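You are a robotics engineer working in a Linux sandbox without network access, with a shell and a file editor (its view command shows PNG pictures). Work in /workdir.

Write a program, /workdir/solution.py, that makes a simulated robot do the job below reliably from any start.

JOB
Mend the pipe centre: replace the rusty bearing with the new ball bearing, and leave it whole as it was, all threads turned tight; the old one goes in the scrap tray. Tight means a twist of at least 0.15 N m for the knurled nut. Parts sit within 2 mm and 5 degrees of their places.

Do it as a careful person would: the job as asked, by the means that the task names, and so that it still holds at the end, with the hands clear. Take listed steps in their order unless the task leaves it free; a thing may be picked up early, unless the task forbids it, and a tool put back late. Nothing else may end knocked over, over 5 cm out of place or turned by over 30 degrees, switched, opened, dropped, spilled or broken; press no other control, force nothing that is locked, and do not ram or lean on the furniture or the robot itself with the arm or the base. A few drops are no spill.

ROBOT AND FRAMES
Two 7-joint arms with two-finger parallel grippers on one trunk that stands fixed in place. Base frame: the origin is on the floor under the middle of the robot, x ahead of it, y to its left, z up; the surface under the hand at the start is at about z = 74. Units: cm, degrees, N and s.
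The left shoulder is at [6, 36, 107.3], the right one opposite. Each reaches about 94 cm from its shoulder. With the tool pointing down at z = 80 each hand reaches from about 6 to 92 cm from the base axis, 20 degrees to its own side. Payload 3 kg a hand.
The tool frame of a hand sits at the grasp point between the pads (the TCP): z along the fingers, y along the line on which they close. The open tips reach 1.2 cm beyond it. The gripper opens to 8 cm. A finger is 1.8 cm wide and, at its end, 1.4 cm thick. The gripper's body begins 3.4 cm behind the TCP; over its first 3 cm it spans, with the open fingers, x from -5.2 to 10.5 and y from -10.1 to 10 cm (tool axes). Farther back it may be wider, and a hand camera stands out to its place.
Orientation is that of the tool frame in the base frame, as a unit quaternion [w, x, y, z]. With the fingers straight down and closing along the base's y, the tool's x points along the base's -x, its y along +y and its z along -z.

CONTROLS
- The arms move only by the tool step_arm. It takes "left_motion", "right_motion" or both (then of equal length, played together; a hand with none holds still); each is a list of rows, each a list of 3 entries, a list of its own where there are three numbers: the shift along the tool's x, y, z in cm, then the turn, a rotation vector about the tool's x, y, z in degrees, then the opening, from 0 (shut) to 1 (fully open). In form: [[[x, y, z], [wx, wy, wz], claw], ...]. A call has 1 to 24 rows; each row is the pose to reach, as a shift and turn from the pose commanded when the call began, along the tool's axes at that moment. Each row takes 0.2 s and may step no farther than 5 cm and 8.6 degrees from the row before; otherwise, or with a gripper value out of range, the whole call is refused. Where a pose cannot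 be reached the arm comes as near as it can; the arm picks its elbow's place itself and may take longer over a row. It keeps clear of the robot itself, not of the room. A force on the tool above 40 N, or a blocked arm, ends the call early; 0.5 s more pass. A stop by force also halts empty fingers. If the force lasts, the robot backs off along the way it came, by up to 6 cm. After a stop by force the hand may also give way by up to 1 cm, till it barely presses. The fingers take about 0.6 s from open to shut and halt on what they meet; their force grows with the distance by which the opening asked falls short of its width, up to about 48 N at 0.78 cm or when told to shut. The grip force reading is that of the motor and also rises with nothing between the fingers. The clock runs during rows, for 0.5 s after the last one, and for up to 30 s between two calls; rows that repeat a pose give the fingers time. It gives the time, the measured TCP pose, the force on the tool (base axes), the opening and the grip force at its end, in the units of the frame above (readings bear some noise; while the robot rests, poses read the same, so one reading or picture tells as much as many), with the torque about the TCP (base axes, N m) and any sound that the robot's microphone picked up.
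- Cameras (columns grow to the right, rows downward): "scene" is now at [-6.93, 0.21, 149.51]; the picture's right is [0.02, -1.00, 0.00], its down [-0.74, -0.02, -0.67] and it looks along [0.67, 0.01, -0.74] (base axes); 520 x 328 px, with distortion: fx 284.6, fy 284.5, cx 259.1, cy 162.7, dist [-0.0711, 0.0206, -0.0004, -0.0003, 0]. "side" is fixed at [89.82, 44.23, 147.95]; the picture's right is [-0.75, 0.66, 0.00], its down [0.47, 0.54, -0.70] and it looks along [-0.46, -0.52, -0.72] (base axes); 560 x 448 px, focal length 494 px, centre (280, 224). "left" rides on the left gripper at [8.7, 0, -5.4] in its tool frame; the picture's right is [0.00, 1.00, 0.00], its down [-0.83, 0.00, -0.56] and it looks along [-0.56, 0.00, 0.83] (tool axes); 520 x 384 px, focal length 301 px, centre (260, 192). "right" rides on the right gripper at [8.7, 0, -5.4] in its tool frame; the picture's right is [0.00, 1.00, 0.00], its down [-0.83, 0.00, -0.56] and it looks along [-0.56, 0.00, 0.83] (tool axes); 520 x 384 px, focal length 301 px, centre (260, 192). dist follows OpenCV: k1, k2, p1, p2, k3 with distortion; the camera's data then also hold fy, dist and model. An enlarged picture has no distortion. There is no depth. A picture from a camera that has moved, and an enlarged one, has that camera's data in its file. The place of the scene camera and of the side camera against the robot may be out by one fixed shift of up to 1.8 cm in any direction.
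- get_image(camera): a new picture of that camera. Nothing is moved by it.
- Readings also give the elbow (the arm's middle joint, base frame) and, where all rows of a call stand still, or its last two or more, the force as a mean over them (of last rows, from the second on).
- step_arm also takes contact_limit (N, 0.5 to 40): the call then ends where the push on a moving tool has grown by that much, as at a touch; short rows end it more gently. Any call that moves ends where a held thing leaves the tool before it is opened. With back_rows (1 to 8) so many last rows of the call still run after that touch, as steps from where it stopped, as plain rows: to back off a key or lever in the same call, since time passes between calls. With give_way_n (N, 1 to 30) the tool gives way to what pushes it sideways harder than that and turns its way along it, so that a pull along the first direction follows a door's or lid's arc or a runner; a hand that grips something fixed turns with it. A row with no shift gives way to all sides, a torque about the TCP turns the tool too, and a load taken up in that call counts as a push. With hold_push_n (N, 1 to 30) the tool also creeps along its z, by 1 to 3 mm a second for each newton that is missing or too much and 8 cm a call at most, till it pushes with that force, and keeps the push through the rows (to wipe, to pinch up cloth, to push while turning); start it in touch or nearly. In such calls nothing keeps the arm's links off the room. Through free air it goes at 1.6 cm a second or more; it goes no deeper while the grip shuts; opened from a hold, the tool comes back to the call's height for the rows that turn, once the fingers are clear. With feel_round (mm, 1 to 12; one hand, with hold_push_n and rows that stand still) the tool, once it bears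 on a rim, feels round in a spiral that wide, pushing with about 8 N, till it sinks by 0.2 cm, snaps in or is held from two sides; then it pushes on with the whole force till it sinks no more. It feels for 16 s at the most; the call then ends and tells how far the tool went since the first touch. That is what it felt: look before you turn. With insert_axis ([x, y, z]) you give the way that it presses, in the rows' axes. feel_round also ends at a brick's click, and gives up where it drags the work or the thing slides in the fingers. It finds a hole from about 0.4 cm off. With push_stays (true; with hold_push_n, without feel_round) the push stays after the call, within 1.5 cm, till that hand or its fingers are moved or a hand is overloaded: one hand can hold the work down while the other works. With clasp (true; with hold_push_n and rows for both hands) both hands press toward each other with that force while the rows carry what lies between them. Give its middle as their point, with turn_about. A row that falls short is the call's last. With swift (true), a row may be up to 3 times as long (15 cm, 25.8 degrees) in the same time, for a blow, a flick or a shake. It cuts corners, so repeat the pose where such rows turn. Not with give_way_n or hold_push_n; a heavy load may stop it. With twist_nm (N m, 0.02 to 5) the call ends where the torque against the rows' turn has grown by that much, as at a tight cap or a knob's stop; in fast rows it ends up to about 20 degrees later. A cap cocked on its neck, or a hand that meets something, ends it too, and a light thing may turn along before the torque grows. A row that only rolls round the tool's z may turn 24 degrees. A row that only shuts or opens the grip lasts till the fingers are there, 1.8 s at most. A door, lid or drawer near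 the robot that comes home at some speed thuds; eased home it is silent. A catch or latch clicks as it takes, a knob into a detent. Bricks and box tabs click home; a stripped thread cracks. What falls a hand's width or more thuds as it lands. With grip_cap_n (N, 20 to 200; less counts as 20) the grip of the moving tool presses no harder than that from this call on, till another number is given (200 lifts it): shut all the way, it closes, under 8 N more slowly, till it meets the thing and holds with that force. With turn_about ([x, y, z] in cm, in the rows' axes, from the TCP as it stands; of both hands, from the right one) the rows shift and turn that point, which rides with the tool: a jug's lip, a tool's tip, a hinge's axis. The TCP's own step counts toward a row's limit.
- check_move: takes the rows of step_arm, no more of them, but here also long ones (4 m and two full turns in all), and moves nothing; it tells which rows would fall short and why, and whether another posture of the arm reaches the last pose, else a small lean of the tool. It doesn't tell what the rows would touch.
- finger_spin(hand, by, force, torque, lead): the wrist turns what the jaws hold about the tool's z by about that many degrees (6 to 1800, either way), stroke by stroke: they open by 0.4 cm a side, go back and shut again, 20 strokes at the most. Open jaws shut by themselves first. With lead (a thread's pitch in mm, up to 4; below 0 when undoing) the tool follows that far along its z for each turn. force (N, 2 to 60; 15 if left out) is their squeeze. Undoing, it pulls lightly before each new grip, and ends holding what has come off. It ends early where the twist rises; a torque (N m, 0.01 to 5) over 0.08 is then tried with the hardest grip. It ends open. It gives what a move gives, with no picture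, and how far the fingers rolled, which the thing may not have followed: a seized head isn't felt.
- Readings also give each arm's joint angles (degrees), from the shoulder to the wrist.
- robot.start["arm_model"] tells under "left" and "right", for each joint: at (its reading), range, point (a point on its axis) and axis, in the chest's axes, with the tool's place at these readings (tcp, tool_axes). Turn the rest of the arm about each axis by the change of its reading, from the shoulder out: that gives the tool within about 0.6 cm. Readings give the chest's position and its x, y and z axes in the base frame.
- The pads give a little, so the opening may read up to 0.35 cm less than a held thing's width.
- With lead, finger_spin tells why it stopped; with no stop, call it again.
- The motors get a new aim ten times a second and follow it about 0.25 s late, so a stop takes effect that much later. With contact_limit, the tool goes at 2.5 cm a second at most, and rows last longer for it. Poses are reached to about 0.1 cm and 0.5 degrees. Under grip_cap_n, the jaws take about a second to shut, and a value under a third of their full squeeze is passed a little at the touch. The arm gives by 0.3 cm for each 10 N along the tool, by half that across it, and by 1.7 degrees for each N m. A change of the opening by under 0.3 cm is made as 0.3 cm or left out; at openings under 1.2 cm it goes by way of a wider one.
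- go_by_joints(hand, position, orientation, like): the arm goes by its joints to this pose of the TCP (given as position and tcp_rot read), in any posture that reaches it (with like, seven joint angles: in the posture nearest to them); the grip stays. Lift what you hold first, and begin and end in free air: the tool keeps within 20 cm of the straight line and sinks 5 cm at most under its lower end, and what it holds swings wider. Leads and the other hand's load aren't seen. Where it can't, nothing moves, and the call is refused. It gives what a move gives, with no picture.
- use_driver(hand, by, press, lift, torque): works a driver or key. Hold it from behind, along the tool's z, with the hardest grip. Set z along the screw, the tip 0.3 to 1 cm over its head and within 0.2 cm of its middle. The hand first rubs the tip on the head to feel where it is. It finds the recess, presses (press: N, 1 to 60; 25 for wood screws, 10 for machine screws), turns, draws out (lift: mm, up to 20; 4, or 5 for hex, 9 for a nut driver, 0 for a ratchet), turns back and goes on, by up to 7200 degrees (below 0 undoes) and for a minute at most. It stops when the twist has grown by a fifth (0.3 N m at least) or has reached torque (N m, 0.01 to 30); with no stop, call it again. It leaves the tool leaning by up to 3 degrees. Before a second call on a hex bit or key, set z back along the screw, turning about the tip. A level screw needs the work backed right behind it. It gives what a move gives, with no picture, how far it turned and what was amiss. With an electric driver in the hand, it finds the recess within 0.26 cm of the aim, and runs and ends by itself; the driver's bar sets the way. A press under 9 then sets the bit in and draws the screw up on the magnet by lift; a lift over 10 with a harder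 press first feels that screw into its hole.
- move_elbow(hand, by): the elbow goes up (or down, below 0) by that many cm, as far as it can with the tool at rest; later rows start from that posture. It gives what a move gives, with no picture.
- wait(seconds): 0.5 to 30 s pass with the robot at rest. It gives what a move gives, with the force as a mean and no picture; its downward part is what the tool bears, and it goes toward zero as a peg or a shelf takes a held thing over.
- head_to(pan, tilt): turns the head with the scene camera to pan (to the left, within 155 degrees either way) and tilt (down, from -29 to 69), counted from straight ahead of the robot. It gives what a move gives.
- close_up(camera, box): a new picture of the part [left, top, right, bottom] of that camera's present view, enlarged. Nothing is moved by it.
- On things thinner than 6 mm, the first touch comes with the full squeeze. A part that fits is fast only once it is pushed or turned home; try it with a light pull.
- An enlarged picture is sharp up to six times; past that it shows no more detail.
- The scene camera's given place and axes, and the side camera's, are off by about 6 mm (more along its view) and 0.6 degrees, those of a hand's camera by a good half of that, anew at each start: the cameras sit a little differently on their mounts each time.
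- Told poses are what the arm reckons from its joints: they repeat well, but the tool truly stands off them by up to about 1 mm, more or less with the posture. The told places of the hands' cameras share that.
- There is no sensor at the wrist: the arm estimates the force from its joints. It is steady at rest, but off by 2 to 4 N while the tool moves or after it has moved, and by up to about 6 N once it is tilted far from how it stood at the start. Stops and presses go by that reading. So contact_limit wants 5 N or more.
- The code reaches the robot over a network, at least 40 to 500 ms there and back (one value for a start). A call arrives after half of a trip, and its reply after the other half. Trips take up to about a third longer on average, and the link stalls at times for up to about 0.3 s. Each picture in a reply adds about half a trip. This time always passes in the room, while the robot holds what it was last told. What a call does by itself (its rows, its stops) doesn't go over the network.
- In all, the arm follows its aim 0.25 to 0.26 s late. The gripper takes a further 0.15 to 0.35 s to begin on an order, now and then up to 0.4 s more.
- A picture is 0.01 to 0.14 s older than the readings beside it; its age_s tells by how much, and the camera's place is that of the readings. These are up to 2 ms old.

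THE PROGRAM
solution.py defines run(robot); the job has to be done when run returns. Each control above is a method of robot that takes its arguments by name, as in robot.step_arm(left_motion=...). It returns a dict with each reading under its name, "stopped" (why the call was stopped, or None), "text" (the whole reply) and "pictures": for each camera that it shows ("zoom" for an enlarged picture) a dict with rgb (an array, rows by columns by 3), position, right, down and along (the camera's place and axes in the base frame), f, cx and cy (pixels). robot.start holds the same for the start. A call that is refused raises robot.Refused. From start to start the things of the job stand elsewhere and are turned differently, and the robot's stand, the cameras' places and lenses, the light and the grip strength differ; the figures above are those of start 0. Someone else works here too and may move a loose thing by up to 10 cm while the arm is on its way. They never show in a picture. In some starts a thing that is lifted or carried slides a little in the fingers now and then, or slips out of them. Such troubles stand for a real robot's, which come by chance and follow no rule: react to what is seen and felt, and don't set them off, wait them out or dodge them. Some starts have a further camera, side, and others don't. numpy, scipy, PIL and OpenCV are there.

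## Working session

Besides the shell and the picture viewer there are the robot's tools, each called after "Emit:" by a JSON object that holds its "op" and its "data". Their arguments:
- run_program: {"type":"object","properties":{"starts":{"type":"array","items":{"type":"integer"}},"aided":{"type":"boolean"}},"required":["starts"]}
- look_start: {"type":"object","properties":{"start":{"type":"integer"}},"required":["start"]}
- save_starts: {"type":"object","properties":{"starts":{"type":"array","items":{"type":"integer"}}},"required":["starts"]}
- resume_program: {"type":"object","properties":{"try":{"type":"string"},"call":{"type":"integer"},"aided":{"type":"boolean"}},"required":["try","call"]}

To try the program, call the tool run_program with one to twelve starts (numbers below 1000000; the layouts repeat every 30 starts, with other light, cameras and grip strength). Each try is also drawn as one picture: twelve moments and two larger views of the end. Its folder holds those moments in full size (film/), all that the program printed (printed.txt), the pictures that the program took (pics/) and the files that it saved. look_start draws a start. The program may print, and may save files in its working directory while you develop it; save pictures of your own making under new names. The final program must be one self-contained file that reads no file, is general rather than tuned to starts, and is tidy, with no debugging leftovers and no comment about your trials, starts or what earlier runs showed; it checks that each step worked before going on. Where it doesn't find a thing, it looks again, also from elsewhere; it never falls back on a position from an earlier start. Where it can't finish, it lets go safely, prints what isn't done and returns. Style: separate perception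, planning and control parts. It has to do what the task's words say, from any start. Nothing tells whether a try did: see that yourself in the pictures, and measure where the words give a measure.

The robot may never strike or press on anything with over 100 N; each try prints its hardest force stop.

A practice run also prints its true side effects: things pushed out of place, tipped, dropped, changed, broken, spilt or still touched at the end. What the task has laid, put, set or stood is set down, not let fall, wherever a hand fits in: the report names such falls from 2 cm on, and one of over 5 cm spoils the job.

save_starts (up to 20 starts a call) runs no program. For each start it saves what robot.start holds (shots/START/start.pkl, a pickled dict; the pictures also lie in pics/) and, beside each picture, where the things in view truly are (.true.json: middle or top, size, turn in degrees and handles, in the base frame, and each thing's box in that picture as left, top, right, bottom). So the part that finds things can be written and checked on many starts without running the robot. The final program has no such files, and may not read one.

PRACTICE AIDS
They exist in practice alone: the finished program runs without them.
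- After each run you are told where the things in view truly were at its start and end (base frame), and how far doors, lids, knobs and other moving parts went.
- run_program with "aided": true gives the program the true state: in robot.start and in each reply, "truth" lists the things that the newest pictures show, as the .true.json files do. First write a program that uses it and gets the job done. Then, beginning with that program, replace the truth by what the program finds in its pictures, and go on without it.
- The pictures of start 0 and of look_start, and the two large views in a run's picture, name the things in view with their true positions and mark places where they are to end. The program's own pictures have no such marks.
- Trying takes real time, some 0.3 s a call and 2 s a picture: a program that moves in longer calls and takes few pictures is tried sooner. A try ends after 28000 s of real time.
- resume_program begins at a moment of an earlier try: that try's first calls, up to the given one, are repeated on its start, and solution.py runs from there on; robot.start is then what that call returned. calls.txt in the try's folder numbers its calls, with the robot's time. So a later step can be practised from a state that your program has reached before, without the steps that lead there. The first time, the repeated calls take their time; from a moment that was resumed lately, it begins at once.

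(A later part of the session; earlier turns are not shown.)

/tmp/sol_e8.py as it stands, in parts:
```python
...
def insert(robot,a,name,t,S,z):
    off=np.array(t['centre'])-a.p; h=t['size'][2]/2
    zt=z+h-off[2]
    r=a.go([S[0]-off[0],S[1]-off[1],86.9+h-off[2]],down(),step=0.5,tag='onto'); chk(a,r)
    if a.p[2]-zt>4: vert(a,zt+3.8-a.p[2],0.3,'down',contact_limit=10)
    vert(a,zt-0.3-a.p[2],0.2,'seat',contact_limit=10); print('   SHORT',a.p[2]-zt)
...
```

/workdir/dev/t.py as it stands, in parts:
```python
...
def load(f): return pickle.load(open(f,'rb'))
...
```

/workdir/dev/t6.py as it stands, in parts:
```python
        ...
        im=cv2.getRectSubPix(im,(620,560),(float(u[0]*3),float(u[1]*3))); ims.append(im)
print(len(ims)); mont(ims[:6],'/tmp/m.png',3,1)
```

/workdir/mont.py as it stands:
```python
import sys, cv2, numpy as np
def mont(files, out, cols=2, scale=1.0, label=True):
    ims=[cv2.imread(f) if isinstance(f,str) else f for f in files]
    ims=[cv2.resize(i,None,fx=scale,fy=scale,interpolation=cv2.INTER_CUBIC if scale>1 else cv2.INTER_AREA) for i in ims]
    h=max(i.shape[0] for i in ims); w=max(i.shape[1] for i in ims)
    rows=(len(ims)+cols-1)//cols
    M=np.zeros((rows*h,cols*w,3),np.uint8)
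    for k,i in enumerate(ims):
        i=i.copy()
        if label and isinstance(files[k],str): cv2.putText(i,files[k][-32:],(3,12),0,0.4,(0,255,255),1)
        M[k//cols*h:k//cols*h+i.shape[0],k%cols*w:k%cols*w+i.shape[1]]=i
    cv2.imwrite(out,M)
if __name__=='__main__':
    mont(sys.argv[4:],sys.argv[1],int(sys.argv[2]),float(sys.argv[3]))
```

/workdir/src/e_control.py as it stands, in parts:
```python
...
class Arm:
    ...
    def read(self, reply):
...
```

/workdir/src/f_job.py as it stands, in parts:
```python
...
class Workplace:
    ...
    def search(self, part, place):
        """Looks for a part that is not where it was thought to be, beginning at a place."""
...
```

```bash
cd /workdir; cat > dev/lg.sh <<'EOF'
#!/bin/bash
# usage: lg.sh rundir [from_s] [to_s]
awk -v a=${2:-0} -v b=${3:-99999} '$1>=a && $1<=b' /workdir/runs/$1/log.txt | sed -e 's/stop step_arm stopped in row/stop row/; s/: the force on the tool chan[ged ]*/ F /; s/ q 0.00//; s/stop finger_spin/spin/; s/it has come off its thread and is still held/OFF/; s/it turns too hard, or the strokes slip, at about/HARD/; s/  */ /g; s/knurled //; s/ head//; s/ bearing//' | cut -c1-${W:-150}
EOF
chmod +x dev/lg.sh; dev/lg.sh 018_start5 0 1500; echo; dev/lg.sh 018_start12
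```

```text
 31.7 # 19 p08 cal left [-0.06 -0.37 0.42 0.38 0.31 0.34] [57.09 -9.84]
 61.9 # 35 p15 cal right [ 0.28 0.15 0.28 0.2 -0.03 -0.1 ] [57.01 -9.99]
 61.9 # 35 p15 survey {'navy': (array([57.01, -9.99]), 0), 'red': (array([55.15, 14.98]), 3), 'azure': (array([ 55.68, -24.63]), -38)} leaflet 17.0
 64.0 # 38 p16 look r nut [ 57.05 -10. 86.23] lean 0.5 q 0.80 true [57.0, -10.0, 86.3] 0 
 132.1 # 43 p16 spin [57.01, -9.95, 87.32] [0.3, 0.6, -0.4] 3.95 -791.0
 194.4 # 44 p16 spin [56.99, -9.98, 87.74] [-0.6, -0.3, -0.3] 3.86 -720.0
 254.1 # 45 p16 spin OFF [57.03, -9.95, 88.54] [-0.3, 0.9, -0.5] 2.45 -720.0
 257.2 # 47 p16 took nut 2.45 [-26, 30, 55, 121, -34, 46, -202]
 261.2 # 48 p16 stop row 17 (right hand): the held thing left the tool [48.82, -10.01, 90.12] [-0.7, 0.7, 0.7] 0.0 
 273.0 # 56 p18 look r nut [ 43.11 -16.31 74.7 ] lean 0.0 q 0.73 true [43.1, -16.3, 74.7] 180 
 273.0 # 56 p18 search done nut
 274.7 # 59 p19 look r nut [ 43.13 -16.31 74.7 ] lean 0.0 q 0.74 true [43.1, -16.3, 74.7] 180 
 282.9 # 64 p20 look r nut [ 43.14 -16.35 74.7 ] lean 0.0 q 0.70 true [43.1, -16.3, 74.7] 180 
 293.2 # 69 p20 stop row 8 (right hand): the held thing left the tool; [43.12, -16.41, 83.82] [-0.1, 0.2, -0.4] 0.0 
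 294.9 # 70 p20 take !! the nut slipped out of the fingers
 304.6 # 78 p22 look r nut [ 43.32 -20.42 74.9 ] lean 5.0 q 0.85 true [43.4, -20.5, 74.7] 180 
 304.6 # 78 p22 search done nut
 306.3 # 81 p23 look r nut [ 43.33 -20.43 74.94] lean 5.2 q 0.84 true [43.4, -20.5, 74.7] 180 
 306.3 # 82 p23 target [ 43.33 -20.43 75.59] 1 0 4.6
 314.4 # 86 p24 look r nut [ 43.43 -20.44 74.7 ] lean 0.0 q 0.67 true [43.4, -20.5, 74.7] 180 
 326.1 # 91 p24 took nut 2.51 [-39, -12, 64, 154, 20, 34, 6]
 327.6 # 94 p26 load nut [-0.06 -0.05 0.76] [41.14 -9.98 89.31] lean 2.9 true [41.1, -10.0, 89.4] 179
 338.7 # 99 p26 stop row 9 (right hand) F [40.9, -9.93, 75.38] [-0.3, 0.4, 0.8] 2.51 
 340.4 #101 p27 load nut [-0.08 -0. 0.73] [40.98 -9.92 74.65] lean 2.3 true [40.9, -10.0, 74.7] 180
 344.7 #104 p28 look r nut [40.94 -9.93 74.7 ] lean 0.0 q 0.73 true [40.9, -10.0, 74.7] 180 
 350.2 #108 p29 look r cone [56.99 -9.98 82.85] lean 0.5 q 0.78 true [57.0, -10.0, 82.8] 0 
 363.2 #115 p29 stop row 8 (right hand): the held thing left the tool; [56.97, -9.98, 92.3] [0.0, 1.7, -0.1] 3.97 
 364.9 #116 p29 take !! the cone slipped out of the fingers
 369.1 #121 p30 look r cone [ 56.97 -10.02 82.86] lean 0.5 q 0.79 true [57.0, -10.0, 82.8] 0 
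 369.1 #121 p30 search done cone
 370.8 #124 p31 look r cone [ 57. -10.04 82.86] lean 0.5 q 0.79 true [57.0, -10.0, 82.8] 0 
 383.7 #131 p31 took cone 4.98 [-98, -28, 122, 120, 32, 48, 5]
 386.4 #134 p33 load cone [-0.01 -0. 0.66] [ 45.1 -19.98 91.46] lean 0.4 true [45.1, -20.0, 91.4] 0
 398.1 #139 p33 stop row 9 (right hand) F [45.04, -20.0, 77.37] [-0.8, -0.1, -3.6] 4.98 
 399.8 #141 p34 load cone [0.07 0.01 0.68] [ 44.98 -20. 76.7 ] lean 0.2 true [45.0, -20.0, 76.7] 0
 403.4 #144 p35 look r cone [ 45.02 -20.04 76.65] lean 0.0 q 0.75 true [45.0, -20.0, 76.7] 0 
 409.2 #148 p36 look r rusty [ 56.99 -10.02 83.13] lean 0.2 q 0.89 true [57.0, -10.0, 83.1] 0 
 422.1 #155 p36 took rusty 3.4 [-23, 28, 51, 121, -31, 45, 48]
 424.6 #158 p38 load rusty [-0.06 0. 0.81] [55.05 15.03 89.06] lean 0.3 true [55.0, 15.0, 89.1] 0
 435.0 #164 p39 load rusty [-0.07 0.01 0.8 ] [55.13 14.95 74.92] lean 0.1 true [55.1, 15.0, 74.9] 0
 439.1 #167 p40 look r rusty [55.18 14.95 74.91] lean 0.0 q 1.00 true [55.1, 14.9, 74.9] 0 
 446.4 #172 p42 look r new [ 55.93 -24.71 76.5 ] lean 0.0 q 0.84 true [55.9, -24.7, 76.5] 0 
 452.4 #176 p43 look r new [ 55.93 -24.74 76.5 ] lean 0.0 q 0.94 true [55.9, -24.7, 76.5] 0 
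 463.4 #181 p43 took new 3.38 [-44, 17, 56, 134, -23, 39, 29]
 465.1 #183 p44 load new [ 0.05 -0.01 0.84] [56.96 -9.97 89.22] lean 0.4 true [56.9, -10.0, 89.2] 0
 474.4 #187 p44 stop row 4 (right hand) F [57.09, -9.99, 83.93] [-0.1, 0.1, 0.7] 3.38 
 476.1 #189 p45 load new [ 0.06 -0.02 0.81] [ 57.03 -10.01 83.12] lean 0.2 true [57.0, -10.0, 83.1] 0
 479.7 #192 p46 look r new [ 57.04 -10.01 83.13] lean 0.0 q 0.81 true [57.0, -10.0, 83.1] 0 
 482.3 #195 p47 look r cone [ 44.98 -20.04 76.65] lean 0.0 q 0.75 true [45.0, -20.0, 76.7] 0 
 489.8 #200 p48 look r cone [ 45. -20.07 76.65] lean 0.0 q 0.71 true [45.0, -20.0, 76.7] 0 
 501.7 #205 p48 took cone 4.98 [-43, -15, 68, 151, 23, 37, 5]
 503.8 #207 p49 load cone [-0.05 -0.06 0.68] [ 57.07 -10.01 91.32] lean 0.2 true [57.0, -10.0, 91.3] 0
 515.0 #211 p49 stop row 14 (right hand) F [56.94, -9.91, 83.57] [0.6, 0.8, -2.5] 4.98 
 516.6 #213 p50 load cone [-0.08 -0.03 0.68] [57.02 -9.94 82.89] lean 0.2 true [57.0, -9.9, 82.9] 0
 520.9 #216 p51 look r cone [56.99 -9.94 82.87] lean 0.7 q 0.85 true [57.0, -9.9, 82.8] 0 
 523.8 #219 p52 look r nut [40.97 -9.94 74.7 ] lean 0.0 q 0.72 true [40.9, -10.0, 74.7] 180 
 532.0 #224 p53 look r nut [40.95 -9.98 74.7 ] lean 0.0 q 0.72 true [40.9, -10.0, 74.7] 180 
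 543.7 #229 p53 took nut 2.51 [-40, -5, 78, 149, 9, 32, 30]
 545.6 #231 p54 load nut [ 0.02 -0.06 0.68] [ 57. -10.02 89.38] lean 0.8 true [57.0, -10.0, 89.4] 180
 550.8 #235 p55 load nut [-0.05 -0.02 0.66] [57.1 -9.95 86.83] lean 2.5 true [57.0, -9.9, 86.8] 180
 613.5 #236 p55 spin [56.92, -10.03, 87.37] [-0.3, 0.4, 0.5] 3.93 960.0
 678.3 #237 p55 spin [57.01, -10.12, 87.61] [0.1, 0.3, -1.0] 4.03 950.0
 718.5 #238 p55 spin [56.98, -10.04, 87.69] [-0.2, 1.5, 0.3] 3.9 478.0
 719.9 #240 p56 look r nut [ 57.04 -10.07 86.19] lean 3.0 q 0.60 true [57.0, -10.0, 86.2] 178 
 739.2 #255 p56 twist 0.01
 756.5 #256 p56 spin [56.96, -10.0, 86.81] [0.6, 1.6, 0.6] 3.88 180.0
 757.6 #258 p57 look r nut [57.05 -9.47 86.44] lean 3.8 q 0.59 true [57.0, -10.0, 86.2] 179 
 764.9 #263 p58 look r nut [ 56.95 -10. 86.18] lean 5.9 q 0.76 true [57.0, -10.0, 86.2] 179 
 780.3 #268 p58 spin OFF [56.95, -9.9, 87.49] [-0.3, 0.5, -0.3] 2.51 -250.0
 784.7 #271 p58 took nut 2.49 [-14, 24, 42, 121, -23, 43, -207]
 792.5 #275 p60 load nut [-0.16 -0.03 0.65] [41.13 -9.96 89.55] lean 4.1 true [41.0, -10.0, 89.6] 179
 792.5 #276 p60 target [40.91 -9.96 75.38] 0 -5 4.6
 803.5 #280 p60 stop row 9 (right hand) F [40.88, -9.98, 75.3] [-0.7, 0.5, 0.0] 2.49 
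 805.1 #282 p61 load nut [-0.11 -0.03 0.64] [40.93 -9.99 74.66] lean 1.1 true [40.9, -10.0, 74.7] 178
 808.8 #285 p62 look r nut [40.89 -9.99 74.7 ] lean 0.0 q 0.73 true [40.9, -10.0, 74.7] 178 
 811.0 #288 p63 look r nut [40.89 -9.98 74.7 ] lean 0.0 q 0.75 true [40.9, -10.0, 74.7] 178 
 817.8 #292 p64 look r nut [40.87 -9.97 74.7 ] lean 0.0 q 0.70 true [40.9, -10.0, 74.7] 178 
 829.4 #297 p64 took nut 2.56 [13, -2, 24, 150, 1, 32, 36]
 830.1 #298 p64 stop row 1 (right hand): the held thing left the tool; [41.64, -10.07, 90.04] [0.3, 0.6, -0.4] 0.0 
 839.8 #306 p66 look r nut [39.83 -2.28 74.7 ] lean 0.0 q 0.76 true [39.8, -2.3, 74.7] 180 
 839.8 #306 p66 search done nut
 841.5 #309 p67 look r nut [39.82 -2.27 74.7 ] lean 0.0 q 0.75 true [39.8, -2.3, 74.7] 180 
 849.8 #314 p68 look r nut [39.79 -2.29 74.7 ] lean 0.0 q 0.71 true [39.8, -2.3, 74.7] 180 
 861.5 #319 p68 took nut 2.51 [16, 5, 29, 142, -4, 34, 48]
 863.5 #321 p69 load nut [-0.12 -0.09 0.74] [ 57.08 -10.06 89.39] lean 0.6 true [57.0, -10.1, 89.4] 180
 868.7 #325 p70 load nut [-0.12 -0.02 0.74] [ 57.03 -10.05 86.84] lean 2.3 true [56.9, -10.0, 86.9] 180
 932.2 #326 p70 spin [56.96, -10.06, 87.55] [0.4, -0.3, -0.8] 4.01 970.0
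 996.4 #327 p70 spin [56.97, -9.97, 87.68] [0.6, 0.7, -1.0] 3.9 940.0
1036.8 #328 p70 spin [56.97, -10.04, 87.7] [0.6, 0.8, 0.0] 3.9 478.0
1037.9 #330 p71 look r nut [ 56.97 -10.03 86.2 ] lean 1.1 q 0.57 true [57.0, -10.0, 86.2] 179 
1057.1 #345 p71 twist 0.01
1074.5 #346 p71 spin [56.98, -9.95, 86.77] [0.0, -0.1, -0.6] 3.9 180.0
1075.6 #348 p72 look r nut [ 57.01 -10.02 86.24] lean 3.2 q 0.61 true [57.0, -10.0, 86.2] 179 
1095.7 #363 p72 twist -0.01
1112.9 #364 p72 spin [57.09, -10.01, 86.88] [0.3, 1.0, -0.1] 3.97 180.0
1114.0 #366 p73 look r nut [57.11 -9.37 86.52] lean 1.6 q 0.58 true [57.0, -10.0, 86.2] 178 
1121.3 #371 p74 look r nut [ 57. -10.03 86.2 ] lean 4.3 q 0.77 true [57.0, -10.0, 86.2] 178 
1136.7 #376 p74 spin OFF [56.95, -10.03, 87.44] [0.0, 0.3, -1.2] 2.51 -250.0
1141.1 #379 p74 took nut 2.51 [-16, 24, 44, 121, -25, 44, -206]
1149.0 #382 p75 load nut [-0.13 -0.07 0.75] [ 57.11 -10.09 89.39] lean 2.5 true [57.0, -10.1, 89.5] 179
1154.1 #386 p76 load nut [-0.05 -0.01 0.73] [57.04 -9.98 86.84] lean 0.2 true [57.0, -10.0, 86.9] 177
1220.8 #387 p76 spin [57.09, -9.94, 87.73] [0.4, 0.7, -0.6] 3.95 1010.0
1285.0 #388 p76 spin [57.09, -10.01, 87.79] [-1.9, -0.4, -0.1] 3.86 900.0
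1324.8 #389 p76 spin [57.15, -9.9, 87.85] [0.8, 0.1, -0.5] 3.86 478.0
1326.2 #391 p77 look r nut [57.01 -9.93 86.19] lean 5.4 q 0.70 true [57.0, -10.0, 86.2] 178 
1345.4 #406 p77 twist 0.01
1362.5 #407 p77 spin [57.0, -10.02, 86.88] [-0.1, -0.5, 0.0] 3.93 180.0
1363.6 #409 p78 look r nut [57.05 -9.62 86.32] lean 7.0 q 0.60 true [57.0, -10.0, 86.2] 178 
1384.0 #424 p78 twist -0.01
1413.0 #425 p78 spin [57.01, -9.96, 86.93] [0.0, 0.2, -0.7] 3.88 285.0
1414.1 #427 p79 look r nut [ 56.78 -10.18 86.33] lean 4.1 q 0.61 true [57.0, -10.0, 86.2] 178 
1433.0 #442 p79 twist -0.01
1462.5 #443 p79 spin [56.99, -9.95, 87.0] [0.1, 0.3, -0.7] 3.91 290.0
1464.0 #445 p80 look r nut [ 56.85 -10.12 86.25] lean 7.2 q 0.63 true [57.0, -10.0, 86.2] 178 
1482.9 #460 p80 twist -0.01
1500.0 #461 p80 spin [56.94, -9.98, 86.87] [-0.4, 0.5, -0.4] 3.93 180.0

 29.1 # 20 p08 cal left [ 0.05 -0.26 0.96 0.34 0.24 0.29] [61.98 -9.84]
 99.2 # 65 p29 calibrate !! the right hand's camera does not find the nut on the pipe centre
 99.2 # 65 p29 survey !! the right hand's camera does not find the nut on the pipe centre
```

```bash
cd /workdir; cat > dev/crop.py <<'EOF'
import sys,pickle,cv2,numpy as np,os
sys.path.insert(0,'/workdir')
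from mont import mont
cols,half,g=int(sys.argv[1]),int(sys.argv[2]),float(sys.argv[3])
ims=[]
for f in sys.argv[4:]:
    run,n=f.split(':')
    r=pickle.load(open(f'/workdir/runs/{run}/p{int(n):03d}.pkl','rb')); im=r['full']['rgb'][...,::-1]
    h,w=im.shape[:2]; im=im[max(0,h//2-half):h//2+half,max(0,w//2-half):w//2+half]
    im=cv2.resize((255*(im/255.)**g).astype(np.uint8),(380,380),interpolation=cv2.INTER_CUBIC)
    cv2.putText(im,f,(3,16),0,0.6,(0,255,255),1); ims.append(im)
mont(ims,'/tmp/m.png',cols,1)
EOF
rm -f /tmp/m.png; python3 dev/crop.py 4 110 0.55 018_start5:18 018_start5:20 018_start5:26 018_start5:56 018_start13:20 018_start13:43 018_start13:18 018_start13:46
```

```text
(no output)
```

View /tmp/m.png

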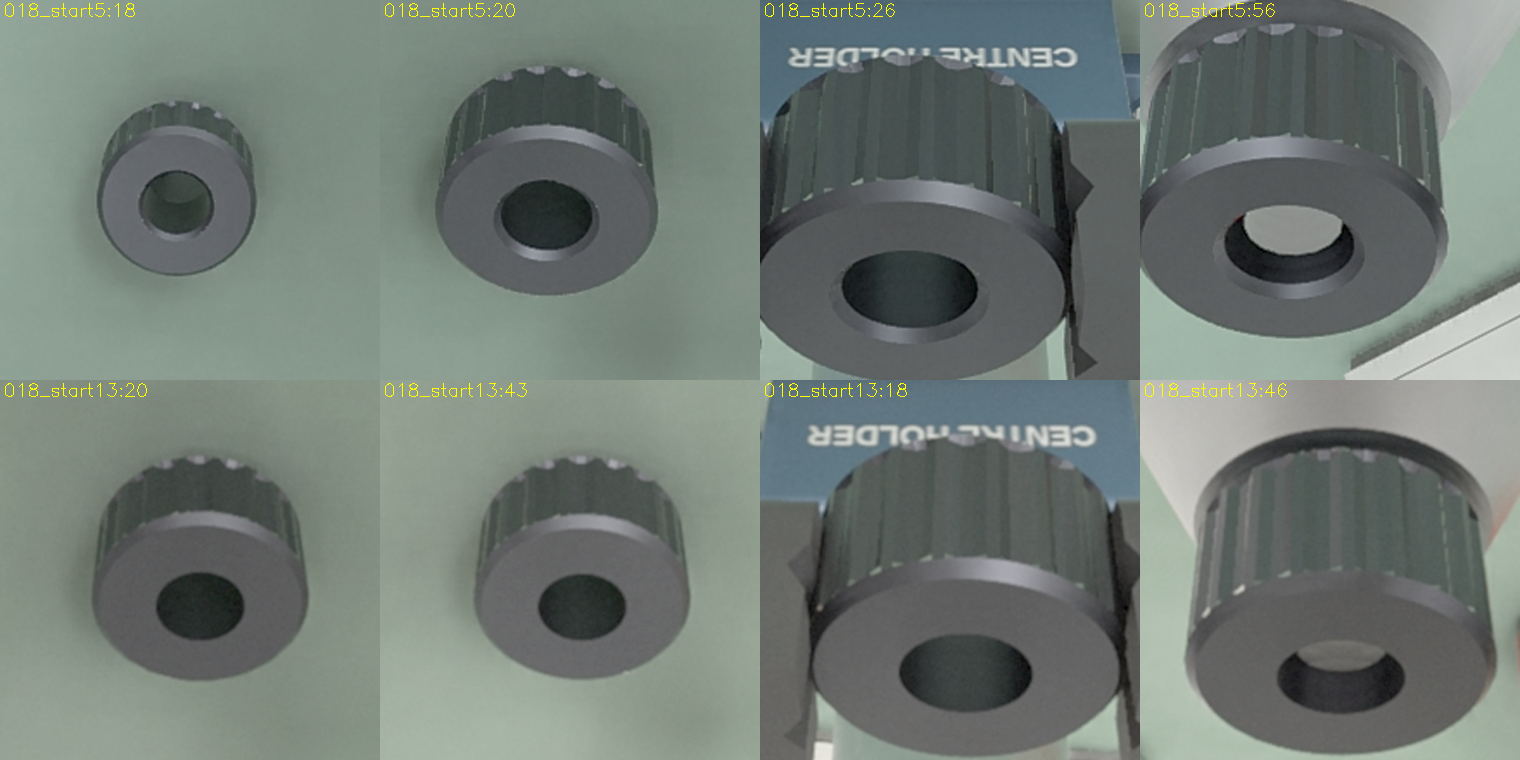

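```bash
cd /workdir; W=135 dev/lg.sh 018_start3 240 760 | grep -v "stop row.* F "; echo ...;  W=135 dev/lg.sh 018_start3 1500 2300 | grep -E "true|slip|stop row|twist" | grep -v "stop row.* F " | tail -32
```

```text
 244.3 # 47 p16 spin OFF [57.03, 4.99, 88.26] [0.2, -0.9, -0.2] 2.52 -360.0
 246.7 # 49 p16 took nut 2.52 [-5, 43, 51, 102, -40, 55, -198]
 249.2 # 50 p16 stop row 9 (right hand): the held thing left the tool; [52.98, 4.97, 89.86] [0.0, -0.5, 0.2] 0.0 
 258.5 # 56 p17 look r nut None true [42.3, 8.1, 74.7] 180 guess [56.98 4.96 86.28]
 265.1 # 62 p19 look r nut [42.26 8.11 74.7 ] lean 0.0 q 0.71 true [42.3, 8.1, 74.7] 180 
 265.1 # 62 p19 search done nut
 266.5 # 65 p20 look r nut [42.26 8.11 74.7 ] lean 0.0 q 0.69 true [42.3, 8.1, 74.7] 180 
 274.1 # 70 p21 look r nut [42.23 8.11 74.7 ] lean 0.0 q 0.66 true [42.3, 8.1, 74.7] 180 
 284.7 # 75 p21 took nut 2.5 [39, 18, 12, 122, -6, 40, 55]
 285.8 # 78 p23 load nut [-0.08 0.06 0.68] [41.08 4.96 89.4 ] lean 2.2 true [41.0, 4.9, 89.5] 180
 296.0 # 83 p23 stop row 9 (right hand): the force on the tool passed [40.91, 4.98, 75.27] [-0.5, -0.8, 0.5] 2.5 
 297.6 # 85 p24 load nut [-0.09 0.05 0.64] [41. 5.03 74.63] lean 2.3 true [40.9, 5.0, 74.7] 180
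 300.8 # 88 p25 look r nut [40.91 5.02 74.7 ] lean 0.0 q 0.68 true [40.9, 5.0, 74.7] 180 
 305.8 # 92 p26 look r cone [56.96 4.93 82.88] lean 0.6 q 0.83 true [57.0, 5.0, 82.8] 0 
 318.8 # 99 p26 stop row 8 (right hand): the held thing left the tool; [56.9, 4.91, 92.21] [-0.1, -1.4, 0.7] 3.98 
 320.4 #100 p26 take !! the cone slipped out of the fingers
 324.6 #105 p27 look r cone [56.95 4.98 82.88] lean 0.6 q 0.80 true [57.0, 5.0, 82.8] 0 
 324.6 #105 p27 search done cone
 326.0 #108 p28 look r cone [56.96 4.98 82.86] lean 0.6 q 0.83 true [57.0, 5.0, 82.8] 0 
 338.2 #115 p28 took cone 4.99 [31, 28, 8, 103, -5, 50, 42]
 340.5 #118 p30 load cone [-0.09 0.04 0.72] [41.09 -8.94 91.39] lean 0.2 true [57.0, 5.0, 82.8] 0
 350.8 #123 p30 stop row 9 (right hand): the force on the tool passed [40.93, -9.02, 77.41] [-1.3, -0.8, -1.4] 4.99 
 352.4 #125 p31 load cone [-0.06 0.02 0.75] [40.99 -9. 76.66] lean 0.5 true [57.0, 5.0, 82.8] 0
 355.8 #128 p32 look r cone [41. -9. 76.65] lean 0.0 q 0.75 true [57.0, 5.0, 82.8] 0 
 366.5 #133 p33 look l rusty [56.84 4.86 83.11] lean 0.2 q 0.90 
 377.8 #140 p33 took rusty 3.41 [16, 22, 16, 117, -9, 42, 37]
 380.1 #141 p33 stop row 9 (left hand): the held thing left the tool; [55.05, 30.04, 89.96] [-0.5, -0.5, -2.0] 0.0 
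 397.2 #151 p35 look r rusty [54.64 19.34 74.5 ] lean 0.0 q 0.98 
 397.2 #151 p35 search done rusty
 411.9 #157 p36 look l rusty [54.63 19.25 74.5 ] lean 0.0 q 0.98 
 411.9 #158 p36 target [54.63 19.25 75.28] -90 0 5.6
 422.0 #162 p37 look l rusty [54.63 19.21 74.5 ] lean 0.0 q 1.00 
 433.1 #167 p37 took rusty 3.31 [-6, 11, 25, 134, -8, 36, -65]
 436.1 #170 p39 load rusty [ 0.22 -0.08 0.77] [54.76 29.95 89.2 ] lean 0.2 
 447.9 #177 p40 load rusty [ 0.24 -0.06 0.79] [54.97 29.79 74.86] lean 0.3 
 451.3 #180 p41 look l rusty [54.84 29.65 74.9 ] lean 0.0 q 1.00 
 461.5 #187 p43 look r new [ 58.73 -15.41 76.5 ] lean 0.0 q 0.86 true [58.8, -15.4, 76.5] 0 
 468.5 #192 p44 look r new [ 58.71 -15.42 76.5 ] lean 0.0 q 0.97 true [58.8, -15.4, 76.5] 0 
 479.2 #197 p44 took new 3.36 [-10, 20, 31, 123, -15, 40, 31]
 481.2 #199 p45 load new [0.03 0.07 0.81] [56.95 5.07 89.2 ] lean 0.3 true [58.8, -15.4, 76.5] 0
 490.0 #204 p46 load new [-0.01 0.02 0.82] [56.99 4.93 83.08] lean 0.2 true [58.8, -15.4, 76.5] 0
 494.0 #207 p47 look r new [56.97 4.96 83.09] lean 0.5 q 0.81 true [58.8, -15.4, 76.5] 0 
 497.6 #211 p48 look r cone [40.99 -9. 76.66] lean 0.0 q 0.84 true [57.0, 5.0, 82.8] 0 
 504.6 #216 p49 look r cone None true [57.0, 5.0, 82.8] 0 guess [40.99 -9. 76.66]
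 504.6 #216 p49 take !! the cone is not where it was
 514.8 #223 p51 look r cone [44.54 -3.39 76.65] lean 0.0 q 0.80 true [57.0, 5.0, 82.8] 0 
 514.8 #223 p51 search done cone
 516.5 #226 p52 look r cone [44.5 -3.37 76.65] lean 0.0 q 0.75 true [57.0, 5.0, 82.8] 0 
 522.2 #230 p53 look r cone [44.52 -3.37 76.65] lean 0.0 q 0.68 true [57.0, 5.0, 82.8] 0 
 533.6 #235 p53 took cone 4.97 [-3, 8, 43, 136, -9, 39, 46]
 535.2 #237 p54 load cone [-0.04 0.03 0.73] [57. 5.01 91.35] lean 0.4 true [57.0, 5.0, 82.8] 0
 545.9 #242 p55 load cone [-0.01 0.02 0.72] [56.97 4.97 82.84] lean 0.4 true [57.0, 5.0, 82.8] 0
 550.1 #245 p56 look r cone [56.93 4.98 82.83] lean 0.6 q 0.85 true [57.0, 5.0, 82.8] 0 
 553.3 #249 p57 look r nut [40.89 5.01 74.7 ] lean 0.0 q 0.72 true [40.9, 5.0, 74.7] 180 
 561.3 #254 p58 look r nut [40.9 5.01 74.7 ] lean 0.0 q 0.69 true [40.9, 5.0, 74.7] 180 
 570.5 #259 p58 stop row 5 (right hand): the held thing left the tool; [40.95, 4.92, 80.68] [-0.7, -0.4, -0.2] 0.0 
 572.2 #260 p58 take !! the nut slipped out of the fingers
 582.1 #268 p60 look r nut [41.29 6.99 74.87] lean 5.2 q 0.85 true [41.4, 7.0, 74.7] 180 
 582.1 #268 p60 search done nut
 583.5 #271 p61 look r nut [41.35 7. 74.7 ] lean 0.0 q 0.73 true [41.4, 7.0, 74.7] 180 
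 591.4 #276 p62 look r nut [41.34 6.98 74.7 ] lean 0.0 q 0.65 true [41.4, 7.0, 74.7] 180 
 602.1 #281 p62 took nut 2.47 [9, 21, 42, 125, -20, 41, 65]
 603.9 #283 p63 load nut [-0.07 0.02 1.02] [57.1 5.01 88.95] lean 1.3 true [57.1, 5.0, 89.0] 180
 608.3 #287 p64 load nut [-0.1 0.03 1.09] [57.01 4.99 86.79] lean 2.8 true [57.0, 5.0, 86.9] 179
 677.8 #288 p64 spin [57.03, 4.91, 87.92] [-0.5, -0.4, -0.4] 3.84 990.0
 740.3 #289 p64 spin [57.07, 4.81, 87.92] [-0.6, 0.0, -0.4] 3.84 900.0
...
1509.9 #492 p86 look r nut [56.59 5.23 86.46] lean 3.3 q 0.60 true [57.0, 5.0, 86.2] 179 
1514.8 #497 p87 look r nut [57.03 4.92 86.12] lean 4.6 q 0.77 true [57.0, 5.0, 86.2] 179 
1541.0 #508 p88 load nut [-0.08 0.02 0.61] [57.03 5.01 89.54] lean 2.6 true [57.0, 5.0, 89.6] 179
1546.0 #512 p89 load nut [-0.1 0.03 0.61] [57.06 4.99 86.78] lean 0.6 true [57.0, 5.0, 86.9] 177
1742.9 #517 p90 look r nut [57.03 4.96 86.18] lean 2.8 q 0.64 true [57.0, 5.0, 86.2] 179 
1760.8 #532 p90 twist 0.0
1779.7 #535 p91 look r nut [57. 4.97 86.18] lean 4.3 q 0.64 true [57.0, 5.0, 86.2] 178 
1797.3 #550 p91 twist 0.01
1816.2 #553 p92 look r nut [57.01 4.96 86.21] lean 0.6 q 0.57 true [57.0, 5.0, 86.2] 179 
1833.7 #568 p92 twist -0.01
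1852.7 #571 p93 look r nut [57.01 5. 86.19] lean 4.1 q 0.66 true [57.0, 5.0, 86.2] 178 
1870.5 #586 p93 twist -0.06
1889.5 #589 p94 look r nut [57.04 4.92 86.21] lean 2.7 q 0.59 true [57.0, 5.0, 86.2] 179 
1907.5 #604 p94 twist -0.03
1926.4 #607 p95 look r nut [56.96 4.94 86.19] lean 3.9 q 0.62 true [57.0, 4.9, 86.2] 178 
1943.8 #622 p95 twist 0.03
1948.3 #627 p96 look r nut [57.02 5. 86.11] lean 5.0 q 0.78 true [57.0, 5.0, 86.2] 178 
1974.0 #638 p97 load nut [-0.11 0.06 0.51] [57.11 5.01 89.67] lean 3.5 true [57.0, 5.0, 89.8] 179
1980.9 #643 p98 load nut [-0.08 0.07 0.49] [56.97 4.96 87.28] lean 0.5 true [56.9, 4.9, 87.4] 178
2003.9 #646 p99 look r nut None true [44.8, 12.7, 74.7] 0 guess [56.98 4.96 86.28]
2011.8 #653 p100 look r nut None true [44.8, 12.7, 74.7] 0 guess [56.98 4.96 86.28]
2018.3 #659 p102 look r nut [44.74 12.69 74.7 ] lean 0.0 q 0.89 true [44.8, 12.7, 74.7] 0 
2019.7 #662 p103 look r nut [44.75 12.67 74.7 ] lean 0.0 q 0.90 true [44.8, 12.7, 74.7] 0 
2027.7 #667 p104 look r nut [44.77 12.69 74.7 ] lean 0.0 q 0.90 true [44.8, 12.7, 74.7] 0 
2040.4 #674 p105 load nut [-0.03 0.03 0.71] [57. 5.09 89.42] lean 0.3 true [57.0, 5.1, 89.4] 0
2045.2 #678 p106 load nut [-0.04 0.03 0.75] [57.01 4.97 87.15] lean 0.3 true [57.0, 5.0, 87.2] 0
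2218.9 #683 p107 look r nut [57. 4.97 86.25] lean 0.1 q 0.71 true [57.0, 5.0, 86.3] 0 
2228.4 #688 p107 twist 0.47
2229.6 #690 p108 look r nut [57. 4.95 86.26] lean 0.3 q 0.76 true [57.0, 5.0, 86.3] 0 
```

```bash
cd /workdir; echo 11; W=140 dev/lg.sh 018_start11 | grep -i -B1 -A1 "rusty" | grep -v "^--" ; for s in 6 7 8 14 31; do echo $s; W=140 dev/lg.sh 018_start$s | grep -E -B2 -A2 "left the tool|missed" | grep -v "^--"; done; sed -n 136,146p runs/018_start3/calls.txt
```

```text
11
 310.6 # 85 p25 look r cone [ 45.92 -19.08 76.65] lean 0.0 q 0.71 true [45.9, -19.1, 76.7] 0 
 315.8 # 89 p26 look r rusty [61.97 -5.07 83.11] lean 0.1 q 0.87 true [62.0, -5.0, 83.1] 0 
 326.7 # 96 p26 took rusty 3.38 [16, 28, 13, 107, -9, 46, 34]
 328.8 # 97 p26 stop row 8 (right hand): the held thing left the tool; [60.59, 14.95, 89.9] [-3.1, 0.3, -0.9] 0.0 
 338.2 #105 p28 look r rusty [60.76 10.38 74.5 ] lean 0.0 q 0.95 true [60.8, 10.4, 74.5] 0 
 338.2 #105 p28 search done rusty
 348.5 #110 p29 look l rusty [60.91 10.46 74.5 ] lean 0.0 q 0.93 true [60.8, 10.4, 74.5] 0 
 348.5 #111 p29 target [60.91 10.46 75.28] -90 0 5.6
 358.8 #115 p30 look l rusty [60.94 10.5 74.5 ] lean 0.0 q 0.83 true [60.8, 10.4, 74.5] 0 
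 370.1 #120 p30 took rusty 3.38 [5, 24, 20, 115, -11, 43, -58]
 373.1 #123 p32 load rusty [-0.15 0.05 0.87] [60.22 20.07 89.14] lean 0.1 true [60.1, 20.0, 89.2] 0
 373.1 #124 p32 target [60.08 20.11 75.93] 0 -5 5.6
 383.4 #129 p33 load rusty [-0.1 0.06 0.87] [60.18 20.12 74.89] lean 1.2 true [60.1, 20.1, 74.9] 1
 387.2 #132 p34 look l rusty [60.18 20.11 74.9 ] lean 0.0 q 1.00 true [60.1, 20.1, 74.9] 0 
 397.8 #139 p36 look r new [ 59.43 -28. 76.5 ] lean 0.0 q 0.88 true [59.5, -28.0, 76.5] 0 
6
 355.6 #117 p32 look r new [ 58.49 -14.02 76.5 ] lean 0.0 q 0.85 true [58.6, -14.1, 76.5] 0 
 363.3 #122 p33 look r new [ 58.55 -14.03 76.5 ] lean 0.0 q 0.97 true [58.6, -14.1, 76.5] 0 
 372.1 #127 p33 stop row 4 (right hand): the held thing left the tool; [58.46, -13.97, 82.11] [-1.5, -0.5, -0.8] 1.08 
 373.6 #128 p33 take !! the new slipped out of the fingers
 382.9 #136 p35 look r new [ 58.58 -13.8 76.5 ] lean 0.0 q 0.84 true [58.7, -13.9, 76.5] 0 
7
 443.6 #165 p42 look r nut [46. 0.01 74.7 ] lean 0.0 q 0.95 true [46.1, 0.0, 74.7] 0 
 451.2 #170 p43 look r nut [46.04 0.04 74.7 ] lean 0.0 q 0.91 true [46.1, 0.0, 74.7] 0 
 457.1 #173 p43 take !! the fingers missed the nut
 463.2 #178 p44 look r nut None true [55.0, -0.4, 74.7] 0 guess [46.04 0.04 74.7 ]
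 463.2 #178 p44 take !! the nut is not where it was
8
 436.3 #165 p42 look r nut [40.81 4.94 74.7 ] lean 0.0 q 0.96 true [40.9, 5.0, 74.7] 0 
 444.1 #170 p43 look r nut [40.88 4.92 74.7 ] lean 0.0 q 0.90 true [40.9, 5.0, 74.7] 0 
 449.9 #173 p43 take !! the fingers missed the nut
 456.1 #178 p44 look r nut None true [47.5, 12.5, 74.7] 0 guess [40.88 4.92 74.7 ]
 456.1 #178 p44 take !! the nut is not where it was
14
 390.2 #136 p37 look r cone [37. 7.9 76.65] lean 0.0 q 0.82 true [37.0, 8.0, 76.7] 0 
 397.8 #141 p38 look r cone [37. 7.89 76.64] lean 0.0 q 0.72 true [37.0, 8.0, 76.7] 0 
 407.8 #146 p38 stop row 8 (right hand): the held thing left the tool; [37.05, 7.82, 86.07] [0.8, -0.9, -1.4] 2.3 
 409.4 #147 p38 take !! the cone slipped out of the fingers
 418.7 #155 p40 look r cone [37.19 14.09 76.3 ] lean 90.5 q 0.82 true [37.1, 14.2, 76.5] 90 
 508.3 #202 p51 target [37.92 7.71 77.79] 3 0 8.0
 511.7 #204 p52 look r cone [37.92 7.7 77.08] lean 22.2 q 0.59 true [39.5, 7.8, 76.5] 120 
 521.5 #209 p52 stop row 6 (right hand): the held thing left the tool; [37.94, 7.71, 84.95] [0.1, 0.7, -1.4] 3.33 
 523.2 #210 p52 take !! the cone slipped out of the fingers
 532.4 #218 p54 look r cone [36.3 8.4 76.35] lean 88.7 q 0.70 true [36.1, 8.5, 76.5] 90 
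31
 306.8 # 62 p20 look r nut [45.88 3.83 74.7 ] lean 0.0 q 0.89 true [45.9, 3.9, 74.7] 0 
 312.9 # 66 p21 look r cone [62.01 -0.11 82.84] lean 0.6 q 0.74 true [62.0, 0.0, 82.8] 0 
 326.6 # 73 p21 stop row 5 (right hand): the held thing left the tool; [62.08, -0.04, 89.3] [0.1, -1.8, -0.9] 0.8 
 328.6 # 74 p21 take !! the cone slipped out of the fingers
 333.1 # 79 p22 look r cone [62.04 -0.07 82.82] lean 0.7 q 0.78 true [62.0, 0.0, 82.8] 0 
136 369.0 s step_arm
137 372.6 s step_arm
138 374.3 s step_arm
139 376.1 s step_arm
140 377.8 s step_arm
141 380.1 s step_arm
142 381.7 s wait
143 383.1 s step_arm
144 384.7 s step_arm
145 386.8 s step_arm
146 391.8 s step_arm
```

```bash
cd /workdir; python3 - <<'EOF'
import re,glob,collections
for d in sorted(glob.glob('runs/01[578]_start*')):
    L=open(d+'/log.txt').read().split('\n'); out=[]; cur=None
    for l in L:
        m=re.search(r'took (\w+)',l)
        if m: cur=[m[1][:4]]; out.append(cur)
        m=re.search(r'load (\w+) \w+ \[([^\]]*)\].*lean ([\d.]+)',l)
        if m and cur is not None:
            v=[float(x) for x in m[2].split()]; cur.append(f'{v[2]:.2f}'+(f'/x{v[0]:.1f}' if abs(v[0])>0.2 else ''))
        if 'left the tool' in l: out.append(['SLIP'])
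    print(d[5:], ' | '.join(' '.join(c[:3]) for c in out[:12]))
EOF
```

```text
015_start0 knur 0.98 0.92 | cone 0.62 0.71 | rust 0.84 0.82 | new 0.80 0.76 | cone 0.61 0.69 | knur 0.66 0.92
017_start1 knur 0.99 1.01 | cone 0.65 0.83 | rust 0.87 0.85 | new 0.81 0.77 | SLIP | cone 0.66 0.66 | knur 0.64 0.64
017_start13 knur 0.70 0.65 | cone 0.73 0.87 | rust 0.90 0.85 | rust 0.74 0.81 | rust 0.80 0.83 | rust 0.84 0.80 | rust 0.84 0.72 | rust 0.88 0.76 | new 0.73 0.77 | cone 0.77 0.63 | knur 0.67 0.68
017_start2 knur 0.66 0.62 | cone 0.77 0.79 | rust 0.74 0.76 | new 0.81 0.75 | cone 0.73 0.69 | knur 0.66 0.64
017_start4 knur 0.55 0.55 | cone 0.80 0.76 | rust 0.84 0.80 | new 0.84 0.84 | cone 0.68 0.69 | knur 0.70 0.68
017_start6 knur 1.58 1.56 | cone | SLIP | cone 0.68 0.71 | rust 0.91 0.90 | new 0.84 0.82
017_start9 knur 0.94 0.95 | cone 0.70 0.69 | rust 0.74 0.71 | new 0.77 0.72 | cone 0.59 0.64 | knur 0.62 0.65
018_start10 knur 0.64 0.62 | cone 0.72 0.72 | rust 0.83 0.85 | new 0.77 0.75 | cone 0.68 0.64 | knur 0.74 0.72
018_start11 knur 0.89 0.89 | cone 0.67 0.87 | rust | SLIP | rust 0.87 0.87 | new 0.79 0.75 | cone 0.65 0.66 | knur 0.66 0.69
018_start12 
018_start13 knur 0.66 0.66 | cone 0.80 0.95 | rust 0.87 0.82 | new 0.79 0.80 | cone 0.70 0.63 | knur 0.77 0.69
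018_start14 knur 0.80 0.76 | cone 0.62 0.65 | rust 0.80 0.77 | new 0.79 0.79 | SLIP | cone 0.31/x-1.1 0.36/x-1.1 | SLIP | cone 0.26/x1.0 0.23/x1.1 | cone 0.69 0.66 | knur 0.67 0.71
018_start3 knur | SLIP | knur 0.68 0.64 | SLIP | cone 0.72 0.75 | rust | SLIP | rust 0.77/x0.2 0.79/x0.2 | new 0.81 0.82 | cone 0.73 0.72 | SLIP | knur 1.02 1.09
018_start31 knur 0.50 0.49 | SLIP | cone 0.70 0.69 | rust 0.88 0.84 | new 0.75 0.76 | cone 0.72 0.70 | knur 0.72 0.74
018_start34 knur 1.10 1.27 | cone 0.70 0.69 | rust 0.80 0.74 | new 0.76 0.71 | cone 0.72 0.69 | knur 0.86 0.88
018_start5 knur | SLIP | SLIP | knur 0.76 0.73 | SLIP | cone 0.66 0.68 | rust 0.81 0.80 | new 0.84 0.81 | cone 0.68 0.68 | knur 0.68 0.66 | knur 0.65 0.64 | knur
018_start6 knur 1.36 1.34 | cone 0.69 0.90 | rust 0.91 0.87 | SLIP | new 0.81 0.81 | cone 0.91 1.07 | knur 0.68 0.64
018_start7 knur 0.46 0.51 | cone 0.76 0.77 | rust 0.80 0.84 | new 0.82 0.83 | cone 0.73 0.73 | knur 0.81 1.14/x0.2 | knur 0.81 0.78
018_start8 knur 0.77 0.75 | cone 0.67 0.67 | rust 0.80 0.77 | new 0.74 0.75 | cone 0.74 0.68 | knur 0.63 0.64
```

```bash
cd /workdir; W=150 dev/lg.sh 018_start14 400 640
```

```text
 407.8 #146 p38 stop row 8 (right hand): the held thing left the tool; [37.05, 7.82, 86.07] [0.8, -0.9, -1.4] 2.3 
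 409.4 #147 p38 take !! the cone slipped out of the fingers
 418.7 #155 p40 look r cone [37.19 14.09 76.3 ] lean 90.5 q 0.82 true [37.1, 14.2, 76.5] 90 
 418.7 #155 p40 search done cone
 423.5 #158 p41 look r cone [37.16 14.12 76.38] lean 91.0 q 0.86 true [37.1, 14.2, 76.5] 90 
 423.5 #159 p41 target [37.14 13.15 76.7 ] 89 0 8.0
 432.8 #163 p42 look r cone [37.12 14.22 76.42] lean 91.0 q 0.78 true [37.1, 14.2, 76.5] 90 
 444.6 #168 p42 took cone 4.97 [17, 24, 42, 119, -22, 45, -16]
 447.7 #171 p44 load cone [-1.06 -0.03 0.31] [38.04 7.86 91.23] lean 92.3 true [37.9, 7.9, 91.3] 90
 447.7 #172 p44 target [35.94 7.95 77.16] 0 25 8.0
 459.6 #177 p44 stop row 9 (right hand) F [35.94, 8.05, 77.18] [-0.7, 1.5, -1.7] 4.97 
 461.3 #179 p45 load cone [-1.07 -0.09 0.36] [37.07 7.94 77.3 ] lean 67.9 true [36.9, 8.0, 77.3] 66
 462.9 #181 p45 target [37.07 7.94 89.9 ] 45 0 8.0
 470.3 #185 p46 look r cone [38.87 7.78 76.67] lean 87.2 q 0.46 true [39.5, 7.8, 76.5] 120 
 478.0 #188 p47 look r cone None true [39.5, 7.8, 76.5] 120 guess [38.87 7.78 76.67]
 478.0 #188 p47 take !! the cone is not where it was
 489.9 #194 p49 look r cone [37.93 7.72 77.63] lean 53.7 q 0.48 true [39.5, 7.8, 76.5] 120 
 489.9 #194 p49 search done cone
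 496.8 #197 p50 look r cone [37.91 7.7 77.66] lean 53.5 q 0.47 true [39.5, 7.8, 76.5] 120 
 496.8 #198 p50 target [38.69 7.72 77.38] 2 0 8.0
 508.3 #201 p51 look r cone [37.92 7.71 77.09] lean 19.3 q 0.59 true [39.5, 7.8, 76.5] 120 
 508.3 #202 p51 target [37.92 7.71 77.79] 3 0 8.0
 511.7 #204 p52 look r cone [37.92 7.7 77.08] lean 22.2 q 0.59 true [39.5, 7.8, 76.5] 120 
 521.5 #209 p52 stop row 6 (right hand): the held thing left the tool; [37.94, 7.71, 84.95] [0.1, 0.7, -1.4] 3.33 
 523.2 #210 p52 take !! the cone slipped out of the fingers
 532.4 #218 p54 look r cone [36.3 8.4 76.35] lean 88.7 q 0.70 true [36.1, 8.5, 76.5] 90 
 532.4 #218 p54 search done cone
 537.3 #221 p55 look r cone [36.28 8.37 76.36] lean 88.7 q 0.69 true [36.1, 8.5, 76.5] 90 
 537.3 #222 p55 target [35.3 8.42 76.64] 177 0 8.0
 549.6 #227 p56 look r cone [36.14 8.44 76.43] lean 89.4 q 0.68 true [36.1, 8.5, 76.5] 90 
 561.0 #232 p56 took cone 4.92 [29, 12, 28, 131, -9, 39, -114]
 567.0 #236 p58 load cone [ 1. -0.07 0.26] [38.04 7.87 91.21] lean 89.5 true [38.1, 8.0, 91.2] 90
 567.0 #237 p58 target [39.75 7.99 76.79] 0 -60 8.0
 579.0 #241 p58 stop row 9 (right hand) F [39.71, 7.99, 76.75] [1.5, -0.5, -3.0] 4.92 
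 580.7 #243 p59 load cone [ 1.05 -0.03 0.23] [39. 7.97 77.57] lean 29.1 true [39.0, 8.0, 77.5] 30
 589.1 #249 p60 look r cone [40.89 8.01 76.65] lean 0.0 q 0.75 true [40.9, 8.1, 76.7] 0 
 590.9 #252 p61 look r cone [40.89 8.01 76.65] lean 0.0 q 0.71 true [40.9, 8.1, 76.7] 0 
 596.9 #256 p62 look r cone [40.88 8.03 76.65] lean 0.0 q 0.75 true [40.9, 8.1, 76.7] 0 
 608.4 #261 p62 took cone 4.85 [46, 14, 6, 124, -2, 42, 53]
 610.8 #263 p63 load cone [-0.05 -0.13 0.69] [ 57.05 -10.17 91.46] lean 0.5 true [57.0, -10.1, 91.5] 0
 621.4 #268 p64 load cone [-0.06 -0.08 0.66] [ 57.04 -10.04 82.85] lean 0.4 true [57.0, -9.9, 82.8] 0
 626.1 #271 p65 look r cone [ 57. -10.06 82.83] lean 0.7 q 0.84 true [57.0, -10.0, 82.8] 0 
 629.3 #275 p66 look r nut [43.11 -6.08 74.7 ] lean 0.0 q 0.95 true [43.1, -6.0, 74.7] 0 
 637.4 #280 p67 look r nut [43.08 -6.07 74.7 ] lean 0.0 q 0.91 true [43.1, -6.0, 74.7] 0 
```

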